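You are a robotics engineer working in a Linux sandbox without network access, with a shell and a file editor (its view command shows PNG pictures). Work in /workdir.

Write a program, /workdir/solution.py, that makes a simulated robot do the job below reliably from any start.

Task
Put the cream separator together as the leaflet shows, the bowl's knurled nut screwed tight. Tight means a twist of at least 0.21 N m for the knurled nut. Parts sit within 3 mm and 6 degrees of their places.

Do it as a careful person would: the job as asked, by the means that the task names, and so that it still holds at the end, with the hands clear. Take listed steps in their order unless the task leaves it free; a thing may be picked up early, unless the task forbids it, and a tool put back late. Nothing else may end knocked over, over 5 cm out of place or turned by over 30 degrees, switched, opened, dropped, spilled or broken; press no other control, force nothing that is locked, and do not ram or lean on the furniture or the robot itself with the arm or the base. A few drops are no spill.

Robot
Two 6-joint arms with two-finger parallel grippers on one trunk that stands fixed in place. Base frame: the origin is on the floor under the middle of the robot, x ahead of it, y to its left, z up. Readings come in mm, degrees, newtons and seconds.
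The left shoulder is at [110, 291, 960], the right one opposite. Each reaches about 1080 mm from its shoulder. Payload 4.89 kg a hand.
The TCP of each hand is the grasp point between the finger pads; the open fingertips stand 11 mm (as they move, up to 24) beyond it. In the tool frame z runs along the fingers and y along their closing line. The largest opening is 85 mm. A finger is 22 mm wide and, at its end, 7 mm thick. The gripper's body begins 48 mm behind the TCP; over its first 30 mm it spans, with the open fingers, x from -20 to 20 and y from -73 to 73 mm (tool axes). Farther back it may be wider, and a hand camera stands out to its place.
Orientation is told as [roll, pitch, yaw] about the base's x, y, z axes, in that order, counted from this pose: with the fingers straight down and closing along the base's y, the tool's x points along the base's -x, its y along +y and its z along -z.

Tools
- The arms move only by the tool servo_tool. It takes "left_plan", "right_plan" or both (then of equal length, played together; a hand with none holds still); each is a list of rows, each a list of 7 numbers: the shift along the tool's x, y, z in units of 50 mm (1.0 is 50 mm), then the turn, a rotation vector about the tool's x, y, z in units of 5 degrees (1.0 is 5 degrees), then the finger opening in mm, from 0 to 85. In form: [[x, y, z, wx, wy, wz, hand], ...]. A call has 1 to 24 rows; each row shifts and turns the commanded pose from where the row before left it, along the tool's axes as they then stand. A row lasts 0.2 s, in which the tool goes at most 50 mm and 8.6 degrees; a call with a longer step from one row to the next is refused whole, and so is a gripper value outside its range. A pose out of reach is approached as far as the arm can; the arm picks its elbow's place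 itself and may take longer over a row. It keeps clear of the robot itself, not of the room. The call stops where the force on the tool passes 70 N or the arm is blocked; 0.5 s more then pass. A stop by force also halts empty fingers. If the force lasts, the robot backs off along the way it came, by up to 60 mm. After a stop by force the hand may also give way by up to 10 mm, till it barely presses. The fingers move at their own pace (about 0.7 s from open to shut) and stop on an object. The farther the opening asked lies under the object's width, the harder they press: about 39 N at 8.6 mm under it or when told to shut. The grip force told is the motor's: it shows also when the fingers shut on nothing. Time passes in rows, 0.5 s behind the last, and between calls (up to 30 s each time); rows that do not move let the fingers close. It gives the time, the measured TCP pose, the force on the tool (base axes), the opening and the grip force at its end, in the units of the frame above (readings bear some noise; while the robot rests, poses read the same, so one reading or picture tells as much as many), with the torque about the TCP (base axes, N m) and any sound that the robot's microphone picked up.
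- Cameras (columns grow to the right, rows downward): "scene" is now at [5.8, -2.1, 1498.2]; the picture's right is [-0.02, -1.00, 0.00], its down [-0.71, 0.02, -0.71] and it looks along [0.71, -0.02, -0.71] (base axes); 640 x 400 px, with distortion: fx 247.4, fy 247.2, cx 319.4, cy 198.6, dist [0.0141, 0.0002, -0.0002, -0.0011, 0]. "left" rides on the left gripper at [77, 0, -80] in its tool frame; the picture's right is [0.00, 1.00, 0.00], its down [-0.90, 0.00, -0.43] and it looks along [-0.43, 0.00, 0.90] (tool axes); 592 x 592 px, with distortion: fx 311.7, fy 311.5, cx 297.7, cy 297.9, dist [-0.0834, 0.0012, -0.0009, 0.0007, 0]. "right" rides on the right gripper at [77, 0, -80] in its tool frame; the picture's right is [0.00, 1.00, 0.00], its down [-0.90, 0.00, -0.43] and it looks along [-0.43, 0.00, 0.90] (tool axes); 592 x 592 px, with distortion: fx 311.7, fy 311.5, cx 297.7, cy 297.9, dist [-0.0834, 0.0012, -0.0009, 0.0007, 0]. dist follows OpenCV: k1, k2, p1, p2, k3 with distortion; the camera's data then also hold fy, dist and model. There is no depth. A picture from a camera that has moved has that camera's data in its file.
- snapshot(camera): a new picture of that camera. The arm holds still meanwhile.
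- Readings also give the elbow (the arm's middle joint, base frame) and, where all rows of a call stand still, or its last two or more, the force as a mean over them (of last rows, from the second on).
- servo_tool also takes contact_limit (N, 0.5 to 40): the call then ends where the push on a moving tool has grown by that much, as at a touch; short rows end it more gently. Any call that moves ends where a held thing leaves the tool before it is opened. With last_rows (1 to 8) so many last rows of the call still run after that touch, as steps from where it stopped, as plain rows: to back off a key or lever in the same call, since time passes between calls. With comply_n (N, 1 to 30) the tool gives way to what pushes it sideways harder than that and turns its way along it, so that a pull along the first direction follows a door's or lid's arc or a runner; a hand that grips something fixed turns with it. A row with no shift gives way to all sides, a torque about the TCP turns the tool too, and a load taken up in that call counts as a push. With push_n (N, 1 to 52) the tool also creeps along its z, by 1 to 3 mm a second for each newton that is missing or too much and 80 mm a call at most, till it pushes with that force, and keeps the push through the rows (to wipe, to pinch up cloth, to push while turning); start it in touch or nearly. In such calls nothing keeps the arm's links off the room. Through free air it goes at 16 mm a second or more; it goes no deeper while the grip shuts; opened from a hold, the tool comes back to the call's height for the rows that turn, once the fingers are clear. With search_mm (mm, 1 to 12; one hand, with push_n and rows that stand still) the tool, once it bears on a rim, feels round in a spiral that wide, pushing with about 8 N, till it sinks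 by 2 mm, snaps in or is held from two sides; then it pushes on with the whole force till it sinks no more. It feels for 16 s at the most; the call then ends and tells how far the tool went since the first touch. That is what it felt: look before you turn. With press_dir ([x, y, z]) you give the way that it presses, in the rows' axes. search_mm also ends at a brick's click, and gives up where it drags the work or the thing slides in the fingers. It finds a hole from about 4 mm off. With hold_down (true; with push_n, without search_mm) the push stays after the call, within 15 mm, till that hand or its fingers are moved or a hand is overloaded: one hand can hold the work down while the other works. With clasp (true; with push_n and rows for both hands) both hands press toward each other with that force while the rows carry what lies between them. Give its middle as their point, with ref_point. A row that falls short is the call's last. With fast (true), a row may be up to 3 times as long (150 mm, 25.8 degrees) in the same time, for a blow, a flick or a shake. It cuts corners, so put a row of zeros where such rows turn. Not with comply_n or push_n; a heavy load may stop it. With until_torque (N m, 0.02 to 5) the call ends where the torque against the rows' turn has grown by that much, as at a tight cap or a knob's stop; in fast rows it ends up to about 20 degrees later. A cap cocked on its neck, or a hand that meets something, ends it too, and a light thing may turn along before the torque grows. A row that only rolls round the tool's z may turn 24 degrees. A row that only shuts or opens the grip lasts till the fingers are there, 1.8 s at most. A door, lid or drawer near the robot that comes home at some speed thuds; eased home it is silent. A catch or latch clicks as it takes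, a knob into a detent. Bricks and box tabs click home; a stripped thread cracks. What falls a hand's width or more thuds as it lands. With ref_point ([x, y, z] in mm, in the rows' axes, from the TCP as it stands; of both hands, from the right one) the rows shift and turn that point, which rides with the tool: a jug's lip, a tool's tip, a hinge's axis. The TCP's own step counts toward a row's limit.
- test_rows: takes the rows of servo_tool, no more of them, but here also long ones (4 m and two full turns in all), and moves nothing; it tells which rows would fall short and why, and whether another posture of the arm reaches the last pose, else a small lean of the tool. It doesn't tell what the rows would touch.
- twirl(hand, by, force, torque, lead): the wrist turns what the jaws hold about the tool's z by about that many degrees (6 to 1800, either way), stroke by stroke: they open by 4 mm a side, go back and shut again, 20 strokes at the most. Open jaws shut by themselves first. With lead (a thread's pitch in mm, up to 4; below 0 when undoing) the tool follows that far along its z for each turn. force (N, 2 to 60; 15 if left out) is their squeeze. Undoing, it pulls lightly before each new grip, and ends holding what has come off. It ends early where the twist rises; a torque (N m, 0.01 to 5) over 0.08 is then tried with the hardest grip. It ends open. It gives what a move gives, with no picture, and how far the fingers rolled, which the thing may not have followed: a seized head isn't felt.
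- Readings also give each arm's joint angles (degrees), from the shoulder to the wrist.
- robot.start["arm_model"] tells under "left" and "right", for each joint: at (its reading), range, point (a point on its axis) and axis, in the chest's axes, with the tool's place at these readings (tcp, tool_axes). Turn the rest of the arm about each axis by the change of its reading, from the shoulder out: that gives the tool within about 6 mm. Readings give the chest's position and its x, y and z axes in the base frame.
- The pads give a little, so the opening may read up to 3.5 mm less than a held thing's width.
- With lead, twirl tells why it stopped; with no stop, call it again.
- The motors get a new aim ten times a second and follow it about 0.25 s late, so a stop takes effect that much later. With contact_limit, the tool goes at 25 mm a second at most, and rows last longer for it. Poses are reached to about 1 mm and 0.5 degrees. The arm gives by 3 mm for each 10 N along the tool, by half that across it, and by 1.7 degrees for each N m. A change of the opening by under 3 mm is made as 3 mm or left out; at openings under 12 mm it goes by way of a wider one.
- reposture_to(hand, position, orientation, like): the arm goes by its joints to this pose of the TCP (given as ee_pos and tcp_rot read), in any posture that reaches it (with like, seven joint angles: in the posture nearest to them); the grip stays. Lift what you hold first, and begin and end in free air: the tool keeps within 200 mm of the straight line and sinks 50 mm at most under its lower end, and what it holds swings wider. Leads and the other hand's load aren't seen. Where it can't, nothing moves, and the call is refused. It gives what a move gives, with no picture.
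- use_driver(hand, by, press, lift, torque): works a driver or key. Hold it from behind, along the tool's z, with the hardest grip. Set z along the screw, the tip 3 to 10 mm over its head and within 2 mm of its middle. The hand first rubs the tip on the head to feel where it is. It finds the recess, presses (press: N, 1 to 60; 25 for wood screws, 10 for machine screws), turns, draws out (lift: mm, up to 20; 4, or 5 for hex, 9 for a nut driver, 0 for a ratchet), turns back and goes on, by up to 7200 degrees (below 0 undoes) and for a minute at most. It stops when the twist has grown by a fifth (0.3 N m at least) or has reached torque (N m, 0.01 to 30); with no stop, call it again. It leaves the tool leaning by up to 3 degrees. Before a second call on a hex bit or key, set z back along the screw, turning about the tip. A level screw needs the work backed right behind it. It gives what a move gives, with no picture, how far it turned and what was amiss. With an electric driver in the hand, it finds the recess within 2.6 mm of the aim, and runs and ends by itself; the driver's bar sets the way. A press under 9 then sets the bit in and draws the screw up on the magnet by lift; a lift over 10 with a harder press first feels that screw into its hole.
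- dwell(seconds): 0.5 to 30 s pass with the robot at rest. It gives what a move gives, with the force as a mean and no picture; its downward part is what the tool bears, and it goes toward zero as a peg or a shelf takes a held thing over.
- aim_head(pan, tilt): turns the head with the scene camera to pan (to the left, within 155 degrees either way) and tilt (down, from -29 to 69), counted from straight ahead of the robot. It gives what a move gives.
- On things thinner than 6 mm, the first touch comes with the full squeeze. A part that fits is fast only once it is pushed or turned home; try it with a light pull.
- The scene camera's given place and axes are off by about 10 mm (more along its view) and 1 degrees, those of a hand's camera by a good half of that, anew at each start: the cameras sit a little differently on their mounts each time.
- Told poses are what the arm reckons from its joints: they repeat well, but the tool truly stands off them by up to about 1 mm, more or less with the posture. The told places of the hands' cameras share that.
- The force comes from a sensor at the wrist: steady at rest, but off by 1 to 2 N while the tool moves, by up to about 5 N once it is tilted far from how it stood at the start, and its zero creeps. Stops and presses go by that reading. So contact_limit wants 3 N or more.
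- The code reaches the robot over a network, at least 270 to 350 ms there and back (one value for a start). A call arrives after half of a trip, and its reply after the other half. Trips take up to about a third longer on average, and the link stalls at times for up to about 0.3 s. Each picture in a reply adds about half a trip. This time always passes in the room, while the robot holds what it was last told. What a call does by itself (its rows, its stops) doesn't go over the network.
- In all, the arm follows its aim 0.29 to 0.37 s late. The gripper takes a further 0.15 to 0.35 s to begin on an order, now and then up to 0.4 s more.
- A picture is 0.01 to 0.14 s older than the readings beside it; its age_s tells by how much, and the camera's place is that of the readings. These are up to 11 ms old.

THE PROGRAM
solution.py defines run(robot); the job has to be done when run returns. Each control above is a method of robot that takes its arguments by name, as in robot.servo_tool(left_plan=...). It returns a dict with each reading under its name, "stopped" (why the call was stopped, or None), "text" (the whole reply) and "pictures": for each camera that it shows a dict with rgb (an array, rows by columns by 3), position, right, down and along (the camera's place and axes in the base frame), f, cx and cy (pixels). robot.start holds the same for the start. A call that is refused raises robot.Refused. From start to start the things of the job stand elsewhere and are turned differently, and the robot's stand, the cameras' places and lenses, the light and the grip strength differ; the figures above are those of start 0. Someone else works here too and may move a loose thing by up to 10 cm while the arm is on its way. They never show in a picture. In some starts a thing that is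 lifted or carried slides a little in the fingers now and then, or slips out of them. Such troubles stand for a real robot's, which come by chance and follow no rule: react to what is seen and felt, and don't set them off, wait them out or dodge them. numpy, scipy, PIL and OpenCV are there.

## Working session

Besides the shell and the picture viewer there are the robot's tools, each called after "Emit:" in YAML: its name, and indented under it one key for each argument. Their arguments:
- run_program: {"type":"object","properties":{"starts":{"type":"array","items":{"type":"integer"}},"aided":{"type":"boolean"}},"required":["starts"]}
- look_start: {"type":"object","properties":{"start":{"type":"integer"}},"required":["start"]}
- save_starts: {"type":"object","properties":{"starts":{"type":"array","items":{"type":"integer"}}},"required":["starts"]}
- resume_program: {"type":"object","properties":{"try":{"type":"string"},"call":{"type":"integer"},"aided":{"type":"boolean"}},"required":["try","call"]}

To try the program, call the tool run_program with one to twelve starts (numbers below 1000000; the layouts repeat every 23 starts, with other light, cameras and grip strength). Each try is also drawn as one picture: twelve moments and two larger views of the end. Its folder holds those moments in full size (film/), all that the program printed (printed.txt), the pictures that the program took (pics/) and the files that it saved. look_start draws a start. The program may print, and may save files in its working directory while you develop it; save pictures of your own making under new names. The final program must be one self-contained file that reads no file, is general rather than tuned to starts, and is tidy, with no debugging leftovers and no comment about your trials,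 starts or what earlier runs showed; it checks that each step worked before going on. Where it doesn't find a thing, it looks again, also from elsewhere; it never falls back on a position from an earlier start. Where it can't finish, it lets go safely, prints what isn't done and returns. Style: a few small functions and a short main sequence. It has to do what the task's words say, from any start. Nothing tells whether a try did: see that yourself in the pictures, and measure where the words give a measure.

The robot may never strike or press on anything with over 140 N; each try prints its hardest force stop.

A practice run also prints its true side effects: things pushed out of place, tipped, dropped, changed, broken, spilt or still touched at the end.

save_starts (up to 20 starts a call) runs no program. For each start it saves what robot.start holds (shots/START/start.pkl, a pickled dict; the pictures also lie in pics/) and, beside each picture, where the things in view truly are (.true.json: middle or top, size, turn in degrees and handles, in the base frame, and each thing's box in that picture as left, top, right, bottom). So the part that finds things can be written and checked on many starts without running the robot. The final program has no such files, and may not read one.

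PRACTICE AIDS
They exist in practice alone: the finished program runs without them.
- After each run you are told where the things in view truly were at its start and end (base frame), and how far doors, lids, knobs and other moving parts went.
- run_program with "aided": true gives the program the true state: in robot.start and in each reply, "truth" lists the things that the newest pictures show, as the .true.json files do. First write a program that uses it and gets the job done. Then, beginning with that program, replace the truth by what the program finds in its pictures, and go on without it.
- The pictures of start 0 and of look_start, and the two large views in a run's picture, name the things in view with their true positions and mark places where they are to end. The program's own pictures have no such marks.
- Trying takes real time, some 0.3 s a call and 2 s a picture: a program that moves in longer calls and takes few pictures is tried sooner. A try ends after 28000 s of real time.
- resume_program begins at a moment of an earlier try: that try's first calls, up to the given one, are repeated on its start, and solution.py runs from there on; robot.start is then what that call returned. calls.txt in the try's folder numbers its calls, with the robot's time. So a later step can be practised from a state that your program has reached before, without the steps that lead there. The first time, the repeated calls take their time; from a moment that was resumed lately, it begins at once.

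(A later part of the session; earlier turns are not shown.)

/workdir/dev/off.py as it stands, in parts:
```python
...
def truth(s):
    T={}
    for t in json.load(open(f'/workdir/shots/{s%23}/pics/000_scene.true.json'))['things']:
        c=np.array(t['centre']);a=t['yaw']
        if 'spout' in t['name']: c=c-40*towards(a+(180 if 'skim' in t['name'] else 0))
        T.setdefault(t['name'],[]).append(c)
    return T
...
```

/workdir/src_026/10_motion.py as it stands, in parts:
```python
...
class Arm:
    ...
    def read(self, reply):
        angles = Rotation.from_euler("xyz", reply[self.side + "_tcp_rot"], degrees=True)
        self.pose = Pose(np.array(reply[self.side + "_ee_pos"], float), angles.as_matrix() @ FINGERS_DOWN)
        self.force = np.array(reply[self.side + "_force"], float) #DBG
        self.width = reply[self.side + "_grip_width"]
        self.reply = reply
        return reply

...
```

```bash
cd /workdir && ls runs/025_start23 | head -30; tail -2 runs/025_start23/truth.txt | cut -c1-900; cat dev/hook.py; cat dev/exp.py
```

```text
calls.txt
film
film.png
log.txt
pics
printed.txt
solution.py
state_0035.pkl
state_0056.pkl
state_0075.pkl
state_0094.pkl
state_0113.pkl
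state_0136.pkl
state_0155.pkl
state_0174.pkl
state_0195.pkl
state_0216.pkl
state_0237.pkl
state_0256.pkl
state_0288.pkl
state_0310.pkl
state_0332.pkl
state_0335.pkl
state_0356.pkl
state_0378.pkl
state_0399.pkl
state_0419.pkl
state_0440.pkl
state_0463.pkl
state_0471.pkl
[467, [["bowl base", [750.0, 0.0, 874.0], 0, 100.0], ["rubber seal", [750.0, 0.0, 845.0], 0, -122.0], ["cone disc", [750.0, 0.0, 859.0], 0, -107.0], ["cone disc", [750.0, 0.0, 865.0], 0, -116.0], ["cone disc", [750.0, 0.0, 871.0], 0, -116.0], ["cone disc", [750.0, 0.0, 856.0], 0, -106.0], ["cone disc", [750.0, 0.0, 862.0], 0, -116.0], ["cone disc", [750.0, 0.0, 868.0], 0, -117.0], ["necked top disc", [750.0, 0.0, 881.0], 0, -107.0], ["bowl hood", [749.0, 0.0, 875.0], 0, 93.0], ["skim milk spout", [749.0, 41.0, 854.0], 0, -89.0], ["cream spout", [749.0, -38.0, 898.0], 0, -90.0], ["float chamber", [750.0, 1.0, 939.0], 0, 43.0], ["float", [749.0, 1.0, 943.0], 0, -32.0], ["milk tank", [750.0, 0.0, 1002.0], 0, 46.0], ["tap peg", [750.0, 0.0, 1027.0], 0, 90.0]]]
[471, [["bowl base", [750.0, 0.0, 874.0], 0, 100.0], ["rubber seal", [750.0, 0.0, 845.0], 0, -122.0], ["cone disc", [750.0, 0.0, 859.0], 0, -107.0], ["cone disc", [750.0, 0.0, 865.0], 0, -116.0], ["cone disc", [750.0, 0.0, 871.0], 0, -116.0], ["cone disc", [750.0, 0.0, 856.0], 0, -106.0], ["cone disc", [750.0, 0.0, 862.0], 0, -116.0], ["cone disc", [750.0, 0.0, 868.0], 0, -117.0], ["necked top disc", [750.0, 0.0, 881.0], 0, -107.0], ["bowl hood", [749.0, 0.0, 875.0], 0, 93.0], ["skim milk spout", [749.0, 41.0, 854.0], 0, -89.0], ["cream spout", [749.0, -38.0, 898.0], 0, -90.0], ["float chamber", [750.0, 1.0, 939.0], 0, 43.0], ["float", [749.0, 1.0, 943.0], 0, -32.0], ["milk tank", [750.0, 0.0, 1002.0], 0, 46.0], ["tap peg", [750.0, 0.0, 1027.0], 0, 90.0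]]]


import pickle, io, json, os, sys, time, traceback
np.set_printoptions(precision=2, suppress=True, linewidth=200)
_LOG = open('log.txt', 'a')
def log(*a): print(*a, file=_LOG, flush=True)
class Spy:
    def __init__(s, robot, n=0): s.r = robot; s.start = robot.start; s.Refused = robot.Refused; s.n = n; s.last = dict(robot.start); s.seen = {}
    def __getattr__(s, name):
        def call(**kw):
            r = getattr(s.r, name)(**kw); s.n += 1
            side = kw.get('hand') or kw.get('camera') or ('left' if 'left_plan' in kw else 'right')
            if name == 'snapshot':
                p = r['pictures'][side]
                if side != 'scene':
                    pickle.dump((side, {k: v for k, v in p.items() if k != 'rgb'}, cv2.imencode('.png', p['rgb'])[1], {k: v for k, v in s.last.items() if k != 'pictures'}), open(f'v{s.n:04d}.pkl', 'wb'))
                log(f'  #{s.n} snap {side}')
            elif side + '_ee_pos' in r:
                s.last.update(r); o = {k: v for k, v in kw.items() if 'plan' not in k}
                extra = [l[:230] for l in r['text'].split('\n') if not l.startswith(('left', 'right', 'time', 'chest', 'head')) and not (r['stopped'] and r['stopped'][:30] in l)]
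                log(f"  #{s.n} {name[:5]} {side[0]} t{r['time']} {r[side+'_ee_pos']} {r[side+'_tcp_rot']} F{r[side+'_force']} M{r[side+'_moment']} w{r[side+'_grip_width']} g{r[side+'_gripper_force']}", o or '', (r['stopped'] or '')[:110], extra or '')
            if r.get('truth') and name == 'snapshot':
                T = r['truth']; T = T['things'] if isinstance(T, dict) else T
                for nm in {t['name'] for t in T}: s.seen[nm] = [t for t in T if t['name'] == nm]
                with open('truth.txt', 'a') as f: print(json.dumps([s.n, [(t['name'], t.get('centre'), t.get('tilt'), t.get('yaw')) for t in T]]), file=f)
            return r
        return call
class _P(pickle.Pickler):
    def persistent_id(s, o):
        if isinstance(o, Spy): return ('robot',)
        if isinstance(o, Shape): return ('shape', o.name)
        if isinstance(o, type) and globals().get(o.__name__) is o and o.__module__ == Pose.__module__: return ('class', o.__name__)
def save_state(robot, state, tag):
    with open(f'state_{robot.n:04d}.pkl', 'wb') as f: _P(f).dump(state)
    log(f'=== {tag} state at call {robot.n}')
def load_state(robot, path):
    class U(pickle.Unpickler):
        def persistent_load(s, i):
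            if i[0] == 'robot': return robot
            if i[0] == 'class': return globals()[i[1]]
            return next(v for v in globals().values() if isinstance(v, Shape) and v.name == i[1])
    return U(open(path, 'rb')).load()
RESUME = None
SURVEY_ONLY = False
LAB = False
_run, _survey, _persist, _travel, _leaflet, _find = run, survey, persist, travel, leaflet, find
_count = [0, 0]
_drop = {'due': None}
def survey(arms):
    robot = arms[0].robot
    if RESUME:
        robot.n = int(RESUME[-8:-4]); state = load_state(robot, RESUME); arms[:] = state[0]; bench = state[1]
        _count[1] = state[2]
        for arm in arms: arm.read(robot.start)
        return bench
    bench = _survey(arms)
    log([a.mount for a in arms], bench.facing)
    log([(t.shape.name, t.pose.p[:2].round(1).tolist()) for t in bench.loose])
    save_state(robot, (arms, bench, 0), 'survey')
    if SURVEY_ONLY: raise Trouble(f'survey {len(bench.loose)} {bench.facing:.1f}')
    return bench
def leaflet():
    steps = _leaflet()
    if LAB and _drop['mode'] == 'bowl':
        BOWL[8].height = 853.4
        steps = steps[:4] + steps[8:11]
    if LAB and _drop['mode'] == 'tower':
        steps = steps[12:]
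    return steps
def travel(arm, bench, goal):
    if not (arm.hold and _drop['due']): return _travel(arm, bench, goal)
    share, _drop['due'], whole = _drop['due'], None, arm.follow
    def follow(way, **kw):
        far = np.cumsum([np.linalg.norm(b.p - a.p) for a, b in zip([arm.pose] + way, way)])
        k = max(int(np.searchsorted(far, share * far[-1])), 1); shut = arm.opening
        if k > 2: whole(way[:k - 2])
        arm.opening = arm.hold.grip.width + 24
        whole(way[max(k - 2, 0):k + 1]); log('DROP', arm.hold.thing.shape.name, round(share, 2), arm.hold.carried.middle)
        arm.grip(shut)
        return False
    arm.follow = follow
    try: _travel(arm, bench, goal)
    finally: del arm.follow
def find(arms, bench, shape):
    n = arms[0].robot.n; t0 = time.process_time(); _find(arms, bench, shape); things = bench.at_hand(shape)
    if arms[0].robot.n > n:
        log('FOUND', shape.name, [(t.middle.round(1).tolist(), round(t.tilt)) for t in things[:2]], 'cpu', round(time.process_time() - t0))
        log('TRUE', [(t['centre'], t['tilt'], t['yaw']) for t in arms[0].robot.seen.get(shape.name, [])])
        save_state(arms[0].robot, (arms, bench, _count[0] - 1), 'found')
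def persist(step, arms, bench, *details):
    _count[0] += 1
    if _count[0] <= _count[1]: return
    n = arms[0].robot.n
    if LAB and step in (install, build_up) and not RESUME and _drop['mode'] != 'none' and _drop['rng'].random() < _drop['p']: _drop['due'] = _drop['rng'].uniform(0.1, 0.97)
    try: _persist(step, arms, bench, *details)
    except Trouble:
        if not LAB or step not in (install, build_up) or details[0].shape in (BASE, SKIM, CREAM, CHAMBER, TANK): raise
        log('=== FAILED', details[0].shape.name); print('FAILED', details[0].shape.name); recover(arms, bench)
        if details[0].shape is DISC: COUNTS[DISC] -= max(bench.missing(DISC), 0)
    if arms[0].robot.n > n: save_state(arms[0].robot, (arms, bench, _count[0]), step.__name__ + ' ' + ' '.join(d.shape.name for d in details))
def run(robot):
    seed = int(abs(robot.start['left_ee_pos'][0] * 10) + abs(robot.start['right_ee_pos'][1] * 10))
    _drop.update(rng=np.random.default_rng(seed), mode=('bowl', 'tower')[seed % 2], p=0.8)
    if RESUME and LAB: _drop['mode'] = open(os.path.dirname(RESUME) + '/log.txt').readline().split()[1]
    log('MODE', _drop['mode'])
    try: _run(Spy(robot))
    except Exception as e: log(traceback.format_exc()); print('CRASH', repr(e))
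```

```bash
cd /workdir && cat src/10_motion.py src/40_bench.py
```

```text
"""Assembles the cream separator in the order of its leaflet."""
from contextlib import suppress
from copy import copy
from dataclasses import dataclass, replace
from itertools import product

import cv2
import numpy as np
from scipy import ndimage
from scipy.optimize import least_squares
from scipy.spatial.transform import Rotation

TABLE, BOARD, LEAFLET = 740.0, 750.0, 1080.0
UP = np.array([0.0, 0.0, 1.0])
FINGERS_DOWN = np.diag([-1.0, 1.0, -1.0])
CAMERA_IN_TOOL = np.array([77.0, 0.0, -80.0])


class Trouble(Exception):
    """A step did not go as planned."""


# ---------------------------------------------------------------- geometry

def turn(vector):
    """Rotation matrix of a rotation vector in degrees."""
    return cv2.Rodrigues(np.radians(np.asarray(vector, float)))[0]


def turn_vector(matrix):
    return Rotation.from_matrix(matrix).as_rotvec(degrees=True)


def wrap(degrees):
    return (degrees + 180.0) % 360.0 - 180.0


def heading(vector):
    return np.degrees(np.arctan2(vector[1], vector[0]))


def towards(degrees):
    return np.array([np.cos(np.radians(degrees)), np.sin(np.radians(degrees)), 0.0])


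def unit(vectors):
    return vectors / np.maximum(np.linalg.norm(vectors, axis=-1, keepdims=True), 1e-9)


def angle_between(a, b):
    return np.degrees(np.arctan2(np.linalg.norm(np.cross(a, b)), a @ b))


def apart(a, b):
    """The distance between places, seen from above."""
    return np.linalg.norm((np.asarray(a)[..., :2] - np.asarray(b)[..., :2]), axis=-1)


def in_chunks(function, items):
    return np.concatenate([function(some) for some in np.array_split(items, len(items) // 1000 + 1)])


def swing(a, b):
    """The least rotation that takes direction a to direction b."""
    return turn(unit(np.cross(a, b)) * angle_between(a, b))


@dataclass
class Pose:
    p: np.ndarray
    R: np.ndarray

    def __matmul__(self, other):
        return Pose(self.p + self.R @ other.p, self.R @ other.R)

    def inverse(self):
        return Pose(-self.R.T @ self.p, self.R.T)

    def apply(self, points):
        return np.asarray(points) @ self.R.T + self.p

    def shifted(self, shift):
        return Pose(self.p + shift, self.R)

    def at_height(self, z):
        return self.shifted((z - self.p[2]) * UP)


def upright(x, y, z, yaw=0.0):
    return Pose(np.array([x, y, z], float), turn(yaw * UP))


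def tool_axes(yaw, lean=0.0, roll=0.0):
    """Fingers down, their tips swung by lean away from the camera and by roll along the closing line."""
    return turn(yaw * UP) @ turn([roll, 0, 0]) @ turn([0, -lean, 0]) @ FINGERS_DOWN


# ---------------------------------------------------------------- arms

class Arm:
    def __init__(self, robot, side):
        self.robot, self.side = robot, side
        self.sign = 1 if side == "left" else -1
        self.base = np.array([60.0, 420.0 * self.sign, 960.0])
        self.mount, self.green, self.hold = np.zeros(6), None, None
        self.left_limit = 470.0
        self.read(robot.start)
        self.opening = min(self.width, 85.0)

    def read(self, reply):
        angles = Rotation.from_euler("xyz", reply[self.side + "_tcp_rot"], degrees=True)
        self.pose = Pose(np.array(reply[self.side + "_ee_pos"], float), angles.as_matrix() @ FINGERS_DOWN)
        self.force = np.array(reply[self.side + "_force"], float) #DBG
        self.width = reply[self.side + "_grip_width"]
        self.reply = reply
        return reply

    def bearing(self, point):
        return heading(np.asarray(point)[:2] - self.base[:2])

    def posture(self, pose):
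        """The wrist's middle, the way that the arm points, the wrist's link and the forearm's end, from the base."""
        wrist = pose.p - 242 * pose.R[:, 2] - self.base
        ahead = towards(heading(wrist) + self.sign * np.degrees(np.arcsin(134 / max(np.hypot(*wrist[:2]), 135))))
        fingers = pose.R[:, 2]
        link = unit(fingers @ ahead * UP - fingers[2] * ahead)
        end = wrist - 100 * link
        return wrist, ahead, link, end @ ahead * ahead + end[2] * UP

    def sway(self, pose):
        """How many degrees more the fingers may lean out of the arm's plane; outward, the hand nears the forearm."""
        outward = np.degrees(np.arcsin(pose.R[:, 2] @ np.cross(UP, self.posture(pose)[1]) * self.sign))
        return min(49 - outward, 63 + outward)

    def spare(self, pose):
        """Roughly how many mm the arm has to spare at this pose; below 0 it cannot take it."""
        wrist, _, link, end = self.posture(pose)
        return min(815 - np.linalg.norm(end), 3 * (168 - angle_between(-link, pose.R[:, 0])), 3 * self.sway(pose),
                   np.hypot(*wrist[:2]) - 250, self.left_limit - 8 - self.base[1] - end[1])

    def links(self, pose):
        """Points along the middle of the forearm and the wrist."""
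        wrist, ahead, link, end = self.posture(pose)
        along = np.linalg.norm(end) / 2 + 18
        elbow = along * unit(end) + np.sqrt(max(425 ** 2 - along ** 2, 0)) * unit(end @ ahead * UP - end[2] * ahead)
        joints = elbow, end, wrist - 100 * link, wrist
        return self.base + np.vstack([np.linspace(a, b, 8) for a, b in zip(joints, joints[1:])])

    def off_wall(self, pose, margin=0.0):
        """The pose, shifted to the right as far as is needed to keep the forearm off the wall."""
        while (excess := self.base[1] + self.posture(pose)[3][1] + margin - self.left_limit) > 0.5:
            pose = pose.shifted([0, -excess, 0])
        return pose

    def reachable(self, pose):
        """The pose, drawn off the wall, set more upright and drawn in toward the shoulder as far as is needed."""
        for _ in range(120):
            pose = self.off_wall(pose, 13)
            if self.sway(pose) < 0:
                pose = Pose(pose.p, turn(unit(np.cross(UP, pose.R[:, 2]))) @ pose.R)
            elif np.linalg.norm(self.posture(pose)[3]) > 809:
                pose = pose.shifted(-4 * towards(self.bearing(pose.p)))
            else:
                break
        return pose

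    def column(self, pose, start, end):
        """Poses over a place from one height to another, drawn in as far as the arm's reach asks."""
        way = self.line(pose.at_height(start), pose.at_height(end), 42) if abs(end - start) > 15 else []
        return [self.reachable(other) for other in [pose.at_height(start)] + way]

    def yaw_and_lean(self, pose):
        """Splits an orientation into a yaw within the wrist's range and the rest."""
        level = swing(pose.R[:, 2], -UP) @ pose.R
        bearing = self.bearing(pose.p - 242 * pose.R[:, 2])
        yaw = bearing + wrap(heading(-level[:, 0]) - bearing)
        return yaw, turn_vector(turn(-yaw * UP) @ pose.R @ FINGERS_DOWN)

    def line(self, start, end, step):
        """Poses along a straight line, eased at both ends."""
        (yaw0, lean0), (yaw1, lean1) = self.yaw_and_lean(start), self.yaw_and_lean(end)
        angle = np.hypot(yaw1 - yaw0, np.linalg.norm(lean1 - lean0))
        count = int(np.ceil(max(np.linalg.norm(end.p - start.p) / step, angle / 7.5, 1)))
        shares = np.cumsum([0.5] + [1.0] * (count - 1) + [0.5]) / count if count > 1 else [1.0]
        return [Pose(start.p + s * (end.p - start.p),
                     turn((yaw0 + s * (yaw1 - yaw0)) * UP) @ turn(lean0 + s * (lean1 - lean0)) @ FINGERS_DOWN)
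                for s in shares]

    def send(self, rows, **options):
        plan = [[float(v) for v in row] + [float(self.opening)] for row in rows]
        return self.read(self.robot.servo_tool(**{self.side + "_plan": plan}, **options))

    def follow(self, waypoints, **options):
        """Goes along poses that lie close together; false if the hand was stopped or fell short."""
        path = [self.pose]
        for waypoint in map(self.off_wall, waypoints + waypoints[-1:]):
            step = path[-1].inverse() @ waypoint
            parts = int(max(np.linalg.norm(step.p) / 48, np.linalg.norm(turn_vector(step.R)) / 8.3)) + 1
            shares = np.linspace(0, 1, parts + 1)[1:]
            path += [path[-1] @ Pose(step.p * share, turn(turn_vector(step.R) * share)) for share in shares]
        for first in range(0, len(path) - 1, 24):
            leg = path[first:first + 25]
            steps = [a.inverse() @ b for a, b in zip(leg, leg[1:])]
            self.send([[*(s.p / 50), *(turn_vector(s.R) / 5)] for s in steps], **options)
            if self.reply["stopped"] or np.linalg.norm(self.pose.p - leg[-1].p) > 8:
                return False
        return True

    def move(self, *poses, step=45.0, **options):
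        """Goes straight from pose to pose; false if the hand was stopped or fell short."""
        path = [self.pose]
        for pose in poses:
            path += self.line(path[-1], pose, step)
        return self.follow(path[1:], **options)

    def roam(self, *poses):
        """Like move, through free air, and only as far as the arm reaches."""
        path = [self.pose]
        for pose in poses:
            path += self.line(path[-1], pose, 45)
        return self.follow([self.reachable(pose) for pose in path[1:]])

    def settle(self, pose):
        """Goes to a pose nearby and takes out what is left of the error."""
        for share in (1.0, 0.7, 0.7):
            miss = pose.p - self.pose.p
            if np.linalg.norm(miss[:2]) < 0.55 and abs(miss[2]) < 1:
                break
            if not self.move(pose.shifted((share - 1) * miss), step=10.0, contact_limit=8):
                raise Trouble("the hand has met something")

    def grip(self, opening):
        self.opening = float(np.clip(opening, 0, 85))
        self.send([[0] * 6] * 3)

    def look(self):
        return View(self.robot.snapshot(camera=self.side)["pictures"][self.side], self)


# ---------------------------------------------------------------- what stands where

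@dataclass(eq=False)
class Thing:
    shape: Shape
    pose: Pose

    def __iter__(self):
        return iter((self.shape, self.pose))

    @property
    def middle(self):
        return self.pose.apply(self.shape.height / 2 * UP)

    @property
    def tilt(self):
        return angle_between(self.pose.R[:, 2], UP)

    @property
    def fallen(self):
        """Whether the part lies otherwise than it does at rest on the table."""
        if self.shape is PEG:
            return abs(self.tilt - 87) > 6 or self.pose.p[2] > TABLE + 9
        return self.tilt > 6

    @property
    def skin(self):
        """Points all over the part."""
        return self.pose.apply(np.vstack([self.shape.skin, PIPES.get(self.shape, np.zeros((0, 3)))]))


def best_turn(views, thing, marks, radii=None, screens=(), period=360):
    """The turn at which a row of marks shows the part's colour, and edges at these radii; and how well it does."""
    shape, pose = thing
    angles = np.arange(0, period, 0.5)
    local = np.array([marks @ turn(angle * UP).T for angle in angles])
    points = pose.apply(local)
    along = unit(points[:, -1:] - points[:, :1])
    votes, counts = np.zeros((2, len(angles)))
    for view in views:
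        seen = visible(view, shape, pose, local.reshape(-1, 3), screens).reshape(len(angles), -1)
        right = view.at(view.mask(shape.colour), view.project(points))
        if radii is not None:
            side = radii[:, None] * unit(np.cross(along, view.eye.p - points))
            pixels, normals = view.normals(np.array([points + side, points - side]), along)
            right = (0.4 + 0.6 * right) * alignment(view.at(view.field, pixels), normals).mean(0)
        votes, counts = votes + (seen * right).sum(1), counts + seen.sum(1)
    share = votes / np.maximum(counts, len(marks) * 0.7)
    near = np.arange(-24, 25)
    peak = max(range(len(angles)), key=lambda i: share[(i + near[22:-22]) % len(angles)].sum())
    weights = np.maximum(share[(peak + near) % len(angles)] - 0.5 * share[peak], 0)
    return angles[peak] + 0.5 * near @ weights / max(weights.sum(), 1e-6), share[peak]


def largest(mask, least):
    """The largest patch of a mask, without what is narrower than least cells."""
    labels = ndimage.label(ndimage.binary_opening(mask, np.ones((least, least))))[0]
    return ((labels == np.bincount(labels[labels > 0], minlength=1).argmax()) & (labels > 0)).astype(np.uint8)


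def distance_map(mask):
    """For cells of 5 mm, the distance from the mask; below 0 within it."""
    outside, inside = (cv2.distanceTransform(m, cv2.DIST_L2, 5).clip(0, 400) for m in (1 - mask, mask))
    return 5 * (outside - inside)


def left_end(views):
    """How far the table reaches to the left, where it meets the wall."""
    ys = np.arange(300, 900, 2.0)
    cells = np.stack(np.meshgrid(np.arange(650, 1150, 10.0), ys, [TABLE]), -1)[:, :, 0]
    green = np.any([view.shows(cells) & view.at(view.mask(GREEN), view.project(cells)) for view in views], 0)
    return ys[green.mean(1) > 0.3].max(initial=500)


class Bench:
    """The table, the housing with what is built on it, and the loose parts."""

    def __init__(self, views, centre):
        self.housing = Thing(HOUSING, upright(*centre, TABLE))
        feet = np.vstack([np.array([[98, 0, 6], [101, 0, 6]]) @ turn(a * UP).T for a in (60, 180, 300)])
        self.facing = (best_turn(views, self.housing, feet, period=120)[0] + 60) % 120 - 60
        self.stack, self.loose, self.stands = [self.housing], [], []
        self.last_seen, self.tried, self.used, self.searches = {}, [], [], 0
        self.cells = np.stack(np.meshgrid(np.arange(400, 1400, 5.0), np.arange(-900, 900, 5.0), [TABLE]), -1)[:, :, 0]
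        top = largest(self.seen_as(views, GREEN), 5)
        self.inland = -distance_map(cv2.fillConvexPoly(top, cv2.convexHull(cv2.findNonZero(top)), 1))
        self.to_leaflet = self.to_board = self.left_end = None

    def map_board(self):
        """Maps the board and its three rows of three stands from the parts that rest on them."""
        places = np.array([thing.pose.p for thing in self.loose if thing.shape.rest > TABLE])
        steps = [heading(b - a) for a, b in product(places, places) if abs(apart(a, b) - 85) < 5]
        if not steps:
            raise Trouble("the board with the discs is not to be seen")
        axes = turn(np.degrees(np.angle(np.exp(4j * np.radians(steps)).sum())) / 4 * UP)
        board = Pose(axes @ ((places @ axes).min(0) + (places @ axes).max(0)) / 2, axes).at_height(TABLE)
        self.to_board = np.abs(board.inverse().apply(self.cells)[..., :2]).max(-1) - 125
        grid = [(x, y) for x, y in product((-85, 0, 85), repeat=2) if y or x < 85]
        self.stands = [Thing(STAND, board @ upright(x, y, 0)) for x, y in grid]
        self.stands += [Thing(BAR, board @ upright(x, 0, 0)) for x in range(55, 116, 15)]

    def map_leaflet(self, views):
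        """Maps the part of the table that the leaflet stands on and hides."""
        tall = self.seen_as(views, GREY) & ~self.seen_as(views, GREEN)
        self.to_leaflet = distance_map(largest(tall & (self.to_board > 10) & (self.inland > 15), 9))

    @property
    def things(self):
        return self.stack + self.loose

    def missing(self, shape):
        return COUNTS[shape] - sum(thing.shape is shape for thing in self.things)

    def at_hand(self, shape):
        """The loose parts of a shape, the fallen and the nearest to the housing first; none while one is missing."""
        things = [thing for thing in self.loose if thing.shape is shape and not self.missing(shape)]
        return sorted(things, key=lambda thing: (not thing.fallen, apart(thing.pose.p, self.housing.pose.p)))

    def forget(self, thing):
        self.loose.remove(thing)
        self.last_seen[thing.shape] = thing.middle

    def seated(self, shape):
        return next((thing for thing in self.stack if thing.shape is shape), None)

    def goals(self, seat):
        """The poses in which a part may end on its seat."""
        return [upright(*self.seated(seat.guide).pose.p[:2], seat.height, self.facing + yaw) for yaw in seat.yaws]

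    def without(self, thing):
        other = copy(self)
        other.loose, other.tried = [some for some in self.loose if some is not thing], []
        return other

    def ahead_of(self, seat):
        """The bench as it will be when the turn of this part of the tower comes."""
        later = copy(self)
        for earlier in TOWER[:TOWER.index(seat)]:
            if not self.seated(earlier.shape):
                later.stack = later.stack + [Thing(earlier.shape, later.goals(earlier)[0])]
                later.loose = [thing for thing in later.loose if thing.shape is not earlier.shape]
        return later

    def seen_as(self, views, colour):
        """Which cells some view shows in this colour, known parts left aside."""
        return np.any([view.shows(self.cells) & view.at(view.mask(colour) & ~view.covered(self.things),
                                                        view.project(self.cells)) for view in views], 0)

    def lookup(self, grid, points):
        index = np.round((points[..., :2] - self.cells[0, 0, :2]) / 5).astype(int)
        return grid[index[..., 1].clip(0, grid.shape[0] - 1), index[..., 0].clip(0, grid.shape[1] - 1)]

    def on_stand(self, places):
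        return np.any([apart(places, stand.pose.p) < 6 for stand in self.stands], 0)

    def room_for(self, shape, places, level=TABLE):
        """At which places a part can rest at this level, and is not in another's place."""
        free = self.lookup(self.inland, places) > 5
        if self.stands and shape is not PEG:
            free &= self.on_stand(places) if level > TABLE else self.lookup(self.to_board, places) > 0.8 * shape.radius
        for thing in [self.housing] + self.loose:
            if thing.shape is not PEG:
                least = 0.8 * sum(45 if s is TANK else s.radius for s in (thing.shape, shape))
                free &= apart(places, thing.pose.p) > least
        return free

    def screens(self, view, point, but=None):
        """The parts that may stand between the camera and a point."""
        def near(thing):
            line, offset = (view.eye.p - point)[:2], (thing.pose.p - point)[:2]
            share = np.clip(offset @ line / max(line @ line, 1), 0, 1)
            return np.linalg.norm(offset - share * line) < thing.shape.radius + 60
        return [thing for thing in self.things if thing is not but and thing.shape.height > 40 and near(thing)]

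    def refit(self, view, thing, windows=(4, 2.5, 1.5, 1.5), but=None):
        """A sighting of a thing that rests about where it is thought to."""
        screens = self.screens(view, thing.middle, but or thing)
        if thing.shape is PEG:
            return fit_lying_peg(view, thing.pose, screens, windows)
        seen = fit([view], *thing, (4, 4, 0.3), screens=screens, windows=windows)
        seen.pose = Pose(seen.pose.at_height(thing.pose.p[2]).p, thing.pose.R)
        return seen

    def judge(self, views, thing, unseen=0.0):
        """How well the views agree that a thing is there; its pose is taken from the best of them."""
        seen = [self.refit(view, thing, (3, 1.5)) for view in views if view.shows(thing.middle + 10 * UP)]
        seen = sorted((s for s in seen if s.share > 0.4), key=lambda s: -s.worth)[:2]
        if not seen:
            return unseen
        thing.pose = seen[0].pose
        return np.mean([s.worth for s in seen]) * (0.8 + 0.1 * len(seen))

    def suspects(self, views, shape, level):
        """What looks like a part at rest at this level, in any of the views."""
        found = []
        for view in views:
            for seen in search(view, shape, view.on_plane(view.centre, TABLE)[0], 400, level, self.missing(shape) + 2,
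                               lambda places: self.room_for(shape, places, level)):
                thing = Thing(shape, seen.pose if shape is PEG else upright(*seen.pose.p[:2], level))
                if seen.worth > 0.35 and all(np.linalg.norm(thing.middle - other.middle) > 4 for other in found):
                    found.append(thing)
        return found

    def take_stock(self, views, shapes=COUNTS, least=0.45):
        """Adds the parts that the views show at rest and that are not known yet."""
        for shape in filter(self.missing, shapes):
            levels = {shape.rest, TABLE} if self.stands else {shape.rest}
            found = [(self.judge(views, thing), level, thing)
                     for level in levels for thing in self.suspects(views, shape, level)]
            for worth, level, thing in sorted(found, key=lambda entry: -entry[0]):
                log('  stock', shape.name, thing.middle, round(worth, 2)) if worth > 0.3 else None #DBG
                if self.missing(shape) and worth > least and self.room_for(shape, thing.middle[None], level)[0]:
                    self.enter(views, thing)

    def enter(self, views, thing):
        """Lists a loose part; a spout only if it shows which way its pipe points."""
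        if self.align(views, thing):
            self.loose.append(thing)

    def align(self, views, thing):
        """Turns a spout's x along its pipe; false if the views do not show that."""
        if thing.shape not in PIPES:
            return True
        others = [other for other in self.things if other is not thing and other.shape.radius > 40]
        yaw, share = best_turn(views, thing, PIPES[thing.shape], PIPE_RADII, others)
        log('  pipe', thing.shape.name, round(heading(thing.pose.R[:, 0]), 1), 'by', round(wrap(yaw), 1), round(share, 2)) #DBG
        if share > 0.3:
            thing.pose = thing.pose @ upright(0, 0, 0, yaw)
        return share > 0.3

    def odd_patches(self, view, shape):
        """The mask of what has a part's colour and lies over the table, and is no known thing."""
        alike = [thing for thing in self.things if shape.colour in (thing.shape.colour, BLACK)]
        known = view.covered(alike) | view.covered([self.housing])
        known &= ~view.covered([thing for thing in self.stack if thing.shape is TANK and shape is PEG], -8)
        pixels = np.r_[np.argwhere(view.mask(shape.colour) & ~known), [(0, 0)]]
        ground = view.on_plane(pixels[:, ::-1], TABLE)
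        odd = (self.lookup(self.inland, ground) > 0) & view.shows(ground)
        odd &= self.lookup(self.to_leaflet, ground) > (10 if shape.colour == GREY else -25)
        mask = np.zeros(known.shape, np.uint8)
        mask[tuple(pixels[odd].T)] = 1
        if shape is not SEAL:
            mask = cv2.morphologyEx(mask, cv2.MORPH_OPEN, np.ones((5, 5)))
        for patch in cv2.findContours(cv2.dilate(mask, np.ones((7, 7))), cv2.RETR_EXTERNAL, cv2.CHAIN_APPROX_SIMPLE)[0]:
            if len(patch) > 8:
                cv2.fillConvexPoly(mask, cv2.convexHull(patch), 1)
        return mask > 0, known

    def strays(self, views, shape, near):
        """Places where several views show something that may be this part, the likeliest first."""
        cells = self.cells[::2, ::2, None] + np.arange(6, 330, 12)[:, None] * UP
        room = np.any([apart(cells, thing.middle) < thing.shape.radius for thing in self.stack], 0)
        room |= cells[..., 2] < TABLE + 2 * shape.radius + 50
        room &= np.minimum(self.lookup(self.inland, cells), self.lookup(self.to_leaflet, cells)) > 0
        ayes, noes = np.zeros((2, room.sum()))
        for view in views:
            shown, pixels = view.shows(cells[room]), view.project(cells[room])
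            odd, known = (view.at(mask, pixels) for mask in self.odd_patches(view, shape))
            ayes, noes = ayes + (shown & odd), noes + (shown & ~odd & ~known)
        solid = np.zeros(room.shape, bool)
        solid[room] = (ayes >= 2) & (noes <= ayes / 3)
        labels, count = ndimage.label(solid)
        lumps = [cells[labels == label] for label in range(1, count + 1)]
        lumps = [lump for lump in lumps if len(lump) > min(shape.radius ** 2 * shape.height / 3000, 20) + 1]
        log('  strays', [(l.mean(0).round().tolist(), len(l)) for l in lumps][:9]) #DBG
        lumps.sort(key=lambda lump: (apart(lump.mean(0), near) + 150) / min(len(lump), 2 * shape.radius) ** 0.5)
        return [lump.mean(0) for lump in lumps]

    def off_leaflet(self, points):
        """How far points are in front of the leaflet, which leans back."""
        return self.lookup(self.to_leaflet, points) + 0.2 * (points[:, 2] - TABLE)

    def clearance(self, points, but=None):
        """The least distance of points from the other parts, the stands, the leaflet and the wall."""
        gaps = [np.maximum(self.off_leaflet(points), points[:, 2] - LEAFLET), self.left_end + 25 - points[:, 1]]
        if but is None or but.skin[:, 2].min() < BOARD - 3:
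            gaps.append(np.maximum(self.lookup(self.to_board, points), points[:, 2] - BOARD))
        for thing in self.things + self.stands:
            local = thing.pose.inverse().apply(points)
            if thing is not but:
                gaps.append(thing.shape.distance(local))
            if thing.shape in PIPES:
                offsets = local[:, None] - PIPES[thing.shape]
                gaps.append(np.maximum(np.linalg.norm(offsets[..., :2], axis=2), offsets[..., 2]).min(1) - 10)
        return np.min(gaps)

    def headroom(self, points):
        """How far points may sink and still pass over everything; loose parts may have been moved a little."""
        tops = np.where(self.off_leaflet(points) < 8, LEAFLET, TABLE + 45)
        for thing in self.things:
            skin, middle = thing.skin, thing.middle
            near = apart(points, middle) < apart(skin, middle).max() + (20 if thing in self.stack else 100)
            tops[near] = np.maximum(tops[near], skin[:, 2].max())
        return (points[:, 2] - tops).min() - 20


# ---------------------------------------------------------------- the first look round

def sight_housing(view, centre, span):
    """The housing in a view whose camera may sit some way off its told place."""
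    seen = [s for rise in range(-21, 22, 3) for s in search(view, HOUSING, centre, span, TABLE + rise, most=1)]
    seen = [fit([view], HOUSING, s.pose, (5, 5, 5), (0.3, 0.3, 0)) for s in sorted(seen, key=lambda s: -s.worth)[:4]]
    return best_of(s for s in seen if s.worth > 0.55)


def park(arm, height=1100.0):
    """Takes an arm out of the other's way."""
    aside = arm.reachable(Pose(np.array([500, 480 * arm.sign, max(height, arm.pose.p[2])]), tool_axes(0)))
    if apart(arm.pose.p, aside.p) > 25 or arm.pose.p[2] < height - 10:
        arm.roam(arm.pose.at_height(aside.p[2]), aside)


def view_from(arm, pose):
    arm.opening = 85.0
    arm.roam(pose)
    return arm.look()


def overview(arm, shift=0.0, height=1090.0):
    """Views of this arm's half of the table, the last one toward its middle."""
    return [view_from(arm, Pose(np.array([x + shift, y * arm.sign + shift, height]), tool_axes(0, lean)))
            for x, y, lean in ((630, 440, 0), (850, 400, 20), (760, 100, 5))]


def view_housing(arm, views):
    """Looks at the housing from several sides, which shows where it is and how the camera sits."""
    for retry in (0, -60, 60):
        seen = sight_housing((overview(arm, retry) if retry else views)[-1], (780, 0), 280)
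        if seen is None:
            continue
        bearing = arm.bearing(seen.pose.p) + retry / 3
        above = arm.reachable(Pose(seen.pose.at_height(990).p, tool_axes(bearing)))
        close = [view_from(arm, Pose(above.p - drop * UP, tool_axes(bearing + yaw)))
                 for drop, yaw in ((0, 0), (70, -100), (70, 0), (70, 100))]
        sightings = [(view, HOUSING, s.pose, HOUSING) for view in close if (s := sight_housing(view, seen.pose.p, 30))]
        arm.roam(above)
        if len(sightings) >= 3:
            return close, calibrate(arm, sightings)
    raise Trouble("the housing is not to be seen")


def calibrate_on_parts(arm, bench, views):
    """Finds how the arm's camera sits from all the standing parts that it saw; returns the housing's place."""
    sightings = [(view, thing, fit([view], *thing, (5, 5, 1), screens=bench.screens(view, thing.pose.p, thing)))
                 for thing in bench.things for view in views if view.arm is arm and thing.shape is not PEG]
    good = [(view, thing.shape, seen.pose, thing) for view, thing, seen in sightings if seen.worth > 0.6]
    return calibrate(arm, good)


def survey(arms):
    """Finds the housing, the loose parts and the fixtures, and calibrates both hand cameras on them."""
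    wide, close = [], []
    park(arms[1])
    arms[0].left_limit = left_end([view_from(arms[0], Pose(np.array([630, 320, 1090.0]), tool_axes(0)))]) - 50
    for arm in arms:
        wide += overview(arm)
        views, centre = view_housing(arm, wide)
        close += views
        park(arm)
    bench = Bench(wide + close, centre)
    bench.take_stock(wide + close[::4])
    bench.housing.pose = upright(*np.mean([calibrate_on_parts(arm, bench, wide + close) for arm in arms], 0), TABLE)
    for thing in bench.loose:
        bench.judge(wide + close, thing)
    bench.take_stock(wide + close[::4])
    for arm, shift in product(arms, (50, -50)):
        if any(bench.missing(shape) for shape in COUNTS if shape.rest > TABLE):
            bench.take_stock(overview(arm, shift))
            park(arm)
    bench.map_board()
    bench.map_leaflet(wide + close)
    bench.left_end = left_end(wide + close)
    arms[0].left_limit = bench.left_end - 30
    log('left end', bench.left_end) #DBG
    return bench
```

```bash
cd /workdir && cat > dev/centre.py <<'EOF'
import sys, json, re, glob, numpy as np
for run in sorted(sum([glob.glob(f'/workdir/runs/{a}*') for a in sys.argv[1:]], [])):
    try: T = [json.loads(l) for l in open(run + '/truth.txt')]
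    except Exception: continue
    last = {}
    for n, things in T:
        for nm, c, tilt, yaw in things: last[nm] = (np.array(c), tilt, yaw)
    if 'bowl base' not in last: continue
    h = np.round(last['bowl base'][0][:2] / 50) * 50
    out = []
    for nm in ('skim milk spout', 'cream spout', 'float chamber', 'float', 'milk tank', 'tap peg'):
        if nm not in last: continue
        c, tilt, yaw = last[nm]; p = c[:2].copy()
        if 'spout' in nm: p = p + (40 if 'skim' in nm else -40) * np.array([np.cos(np.radians(yaw)), np.sin(np.radians(yaw))])
        out.append(f"{nm[:7]} {np.round(p - h, 1)} z{c[2]:.0f} t{tilt}")
    print(run[-11:], h, ' | '.join(out))
    L = open(run + '/log.txt').read().split('\n')
    for l in L:
        if re.match(r'(put|sits) (skim|cream|float chamber|milk|tap)', l) and '-v' in sys.argv: print('     ', l[:150])
EOF
python3 dev/centre.py 025 021; for s in 23 24 25; do grep -E "^(put|sits|  guide) (skim|cream|float chamber|milk|tap|housing)" runs/025_start$s/log.txt | tail -16 | cut -c1-140; echo; done
```

```text
025_start23 [750.   0.] skim mi [-0.3  1. ] z854 t0 | cream s [-1.  2.] z898 t0 | float c [0. 1.] z939 t0 | float [-1.  1.] z943 t0 | milk ta [0. 0.] z1002 t0 | tap peg [0. 0.] z1027 t0
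025_start24 [750. 100.] skim mi [-0.3  0. ] z854 t0 | cream s [-1.7  1. ] z898 t0 | float c [-1.  0.] z939 t0 | float [-1.  1.] z943 t0 | milk ta [0. 1.] z1002 t0 | tap peg [-1.  0.] z1027 t0
025_start25 [750. -50.] skim mi [-0.7 -1. ] z854 t0 | cream s [-1.  0.] z898 t0 | float c [-1.  0.] z939 t0 | float [-1.  0.] z943 t0 | milk ta [0. 0.] z1002 t0 | tap peg [0. 0.] z1027 t0
025_start26 [800. -50.] skim mi [ -49.8 -208.8] z777 t0 | cream s [ 272. -214.] z765 t0 | float c [ -49. -458.] z763 t0 | float [158. 131.] z756 t0 | milk ta [ 194. -506.] z791 t0 | tap peg [146. 327.] z747 t89
025_start27 [750. -50.] skim mi [1. 1.] z854 t0 | cream s [1. 1.] z898 t0 | float c [1. 0.] z939 t0 | float [0. 1.] z943 t0 | milk ta [1. 0.] z1002 t0 | tap peg [1. 0.] z1027 t0
025_start28 [750. -50.] skim mi [0. 0.] z854 t0 | cream s [0. 0.] z898 t0 | float c [ 0. -1.] z939 t0 | float [ 0. -1.] z943 t0 | milk ta [-1. -1.] z1002 t0 | tap peg [-1. -1.] z1027 t0
025_start29 [750.   0.] skim mi [0. 0.] z854 t0 | cream s [ 1.7 -1. ] z898 t0 | float c [ 0. -1.] z939 t0 | float [-1. -1.] z943 t0 | milk ta [ 0. -2.] z1002 t0 | tap peg [ 1. -2.] z1027 t0
025_start30 [800.  50.] skim mi [-1.7 -1. ] z854 t0 | cream s [-3.  1.] z898 t0 | float c [-2. -1.] z939 t0 | float [-4.  0.] z943 t0 | milk ta [-2. -2.] z1002 t0 | tap peg [-2. -1.] z1027 t0
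025_start31 [ 750. -100.] skim mi [0.3 0. ] z854 t0 | cream s [1.7 1. ] z898 t0 | float c [1. 1.] z939 t0 | float [-1.  1.] z943 t0 | milk ta [2. 1.] z1002 t0 | tap peg [2. 1.] z1027 t0
025_start32 [750.   0.] skim mi [ 0.1 -0.2] z854 t0 | cream s [195.7 -96.2] z765 t0 | float c [ -72. -499.] z763 t0 | float [-144.   72.] z756 t0 | milk ta [ 143. -464.] z791 t0 | tap peg [174. 332.] z747 t89
025_start33 [800.  -0.] skim mi [0. 0.] z854 t0 | cream s [1.7 1. ] z898 t0 | float c [0. 0.] z939 t0 | float [0. 1.] z943 t0 | milk ta [0. 0.] z1002 t0 | tap peg [0. 0.] z1027 t0
025_start34 [750. -50.] skim mi [0. 0.] z854 t0 | cream s [0.4 1. ] z898 t0 | float c [1. 0.] z939 t0 | float [ 0. -1.] z943 t0 | milk ta [0. 0.] z1002 t0 | tap peg [0. 1.] z1027 t0
  guide housing [ 0.12 -0.25  0.  ] 0.81 0.34
put skim milk spout [749.33   0.37 817.42] over seat 0.2 short -4 [0.4 0.  0.4]
sits skim milk spout [-0.48  0.38  0.53] [-0.05 -0.11 -0.  ] 0.93 0.91 0.95
  guide skim milk spout [-0.06  0.79  0.  ] 0.72 0.4
put cream spout [749.77   0.95 873.17] over seat 0.2 short -4 [ 1.5 -0.7  0.7]
sits cream spout [0.37 0.76 0.4 ] [ 0.03 -0.04 -0.  ] 0.77 0.8 1.0
  guide cream spout [-1.03  1.5  -0.  ] 0.78 0.16
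put float chamber [749.63   0.8  916.25] over seat 0.2 short -4 [0.6 0.7 1.2]
sits float chamber [-0.11 -0.28  0.21] [-0.14  0.06 -0.  ] 0.9 1.0 1.0
  guide float chamber [ 0.36 -0.09  0.  ] 0.82 0.7
  guide float chamber [-0.46  0.04 -0.  ] 0.91 0.16
put milk tank [749.88   0.09 950.62] over seat -0.5 short -4 [-0.7  0.2 -1.7]
sits milk tank [ 0.4  -0.55 -0.12] [-0.09 -0.03  0.45] 0.94 1.0 0.95
  guide milk tank [0.16 0.17 0.  ] 0.76 0.95
put tap peg [749.19  -0.31 966.94] over seat -0.0 short -4 [-0.7  0.2  1.5]
sits tap peg [-0.14  0.05 -0.02] [0.2  0.08 0.53] 0.7 0.57 1.0

  guide housing [-0.03 -0.53  0.  ] 0.88 0.35
put skim milk spout [750.41 100.53 817.4 ] over seat 0.3 short -4 [-0.2  0.7  0.3]
sits skim milk spout [ 0.29 -0.15  0.49] [-0.05  0.16 -0.04] 0.86 0.92 0.95
  guide skim milk spout [0.39 0.31 0.  ] 0.86 0.41
put cream spout [749.71 101.1  873.52] over seat 0.7 short -4 [0.5 1.  1.3]
sits cream spout [-0.08  0.73  0.4 ] [ 0.06  0.07 -0.  ] 0.8 0.91 0.9
  guide cream spout [-0.79  0.55 -0.  ] 0.95 0.09
put float chamber [749.68 101.22 916.1 ] over seat 0.1 short -4 [-0.5 -0.1  1.3]
sits float chamber [-0.48 -0.05 -0.04] [-0.09  0.22 -0.09] 0.84 1.0 1.0
  guide float chamber [-0.2   0.06 -0.  ] 0.71 0.81
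  guide float chamber [-1.54 -0.61 -0.  ] 0.9 0.14
put milk tank [750.35 101.04 950.69] over seat -0.3 short -4 [-0.1  0.4 -1. ]
sits milk tank [ 0.22  0.09 -0.1 ] [-0.02  0.05  0.05] 0.85 1.0 0.91
  guide milk tank [-0.81  0.54 -0.01] 0.71 0.91
put tap peg [748.93 100.95 966.62] over seat -0.4 short -4 [0.3 0.8 0.4]
sits tap peg [-0.07 -0.29 -0.85] [-0.44 -0.04 -0.13] 0.71 0.62 1.0

  guide housing [ 0.46 -0.35  0.  ] 0.88 0.32
put skim milk spout [750.09 -50.68 816.94] over seat -0.4 short -4 [0.8 0.6 0.7]
sits skim milk spout [-0.2  -0.11  0.59] [-0.06 -0.13 -0.  ] 0.94 0.96 0.93
  guide skim milk spout [0.15 0.05 0.  ] 0.59 0.4
put cream spout [750.41 -50.26 874.22] over seat 1.2 short -4 [0.8 0.7 1.1]
sits cream spout [0.13 0.51 0.64] [ 0.08 -0.07 -0.03] 0.79 1.0 0.87
  guide cream spout [ 0.08 -0.02 -0.  ] 0.81 0.07
put float chamber [749.8  -49.89 916.19] over seat 0.2 short -4 [0.5 0.2 0.5]
sits float chamber [-0.14 -0.06  0.03] [-0.15  0.    0.03] 0.95 1.0 1.0
  guide float chamber [-0.03  0.21  0.  ] 0.87 0.7
  guide float chamber [-0.34  0.02 -0.  ] 0.92 0.12
put milk tank [750.1  -50.15 951.19] over seat 0.2 short -4 [ 0.2  0.7 -1.8]
sits milk tank [-0.48 -0.81  0.44] [-0.16 -0.02 -0.01] 0.95 1.0 0.88
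  guide milk tank [-0.34  0.83  0.  ] 0.71 0.95
put tap peg [749.39 -49.84 966.84] over seat -0.2 short -4 [1.8 2.1 0.9]
sits tap peg [-0.08  0.51  0.08] [-0.3   0.31 -0.34] 0.68 0.62 1.0
```

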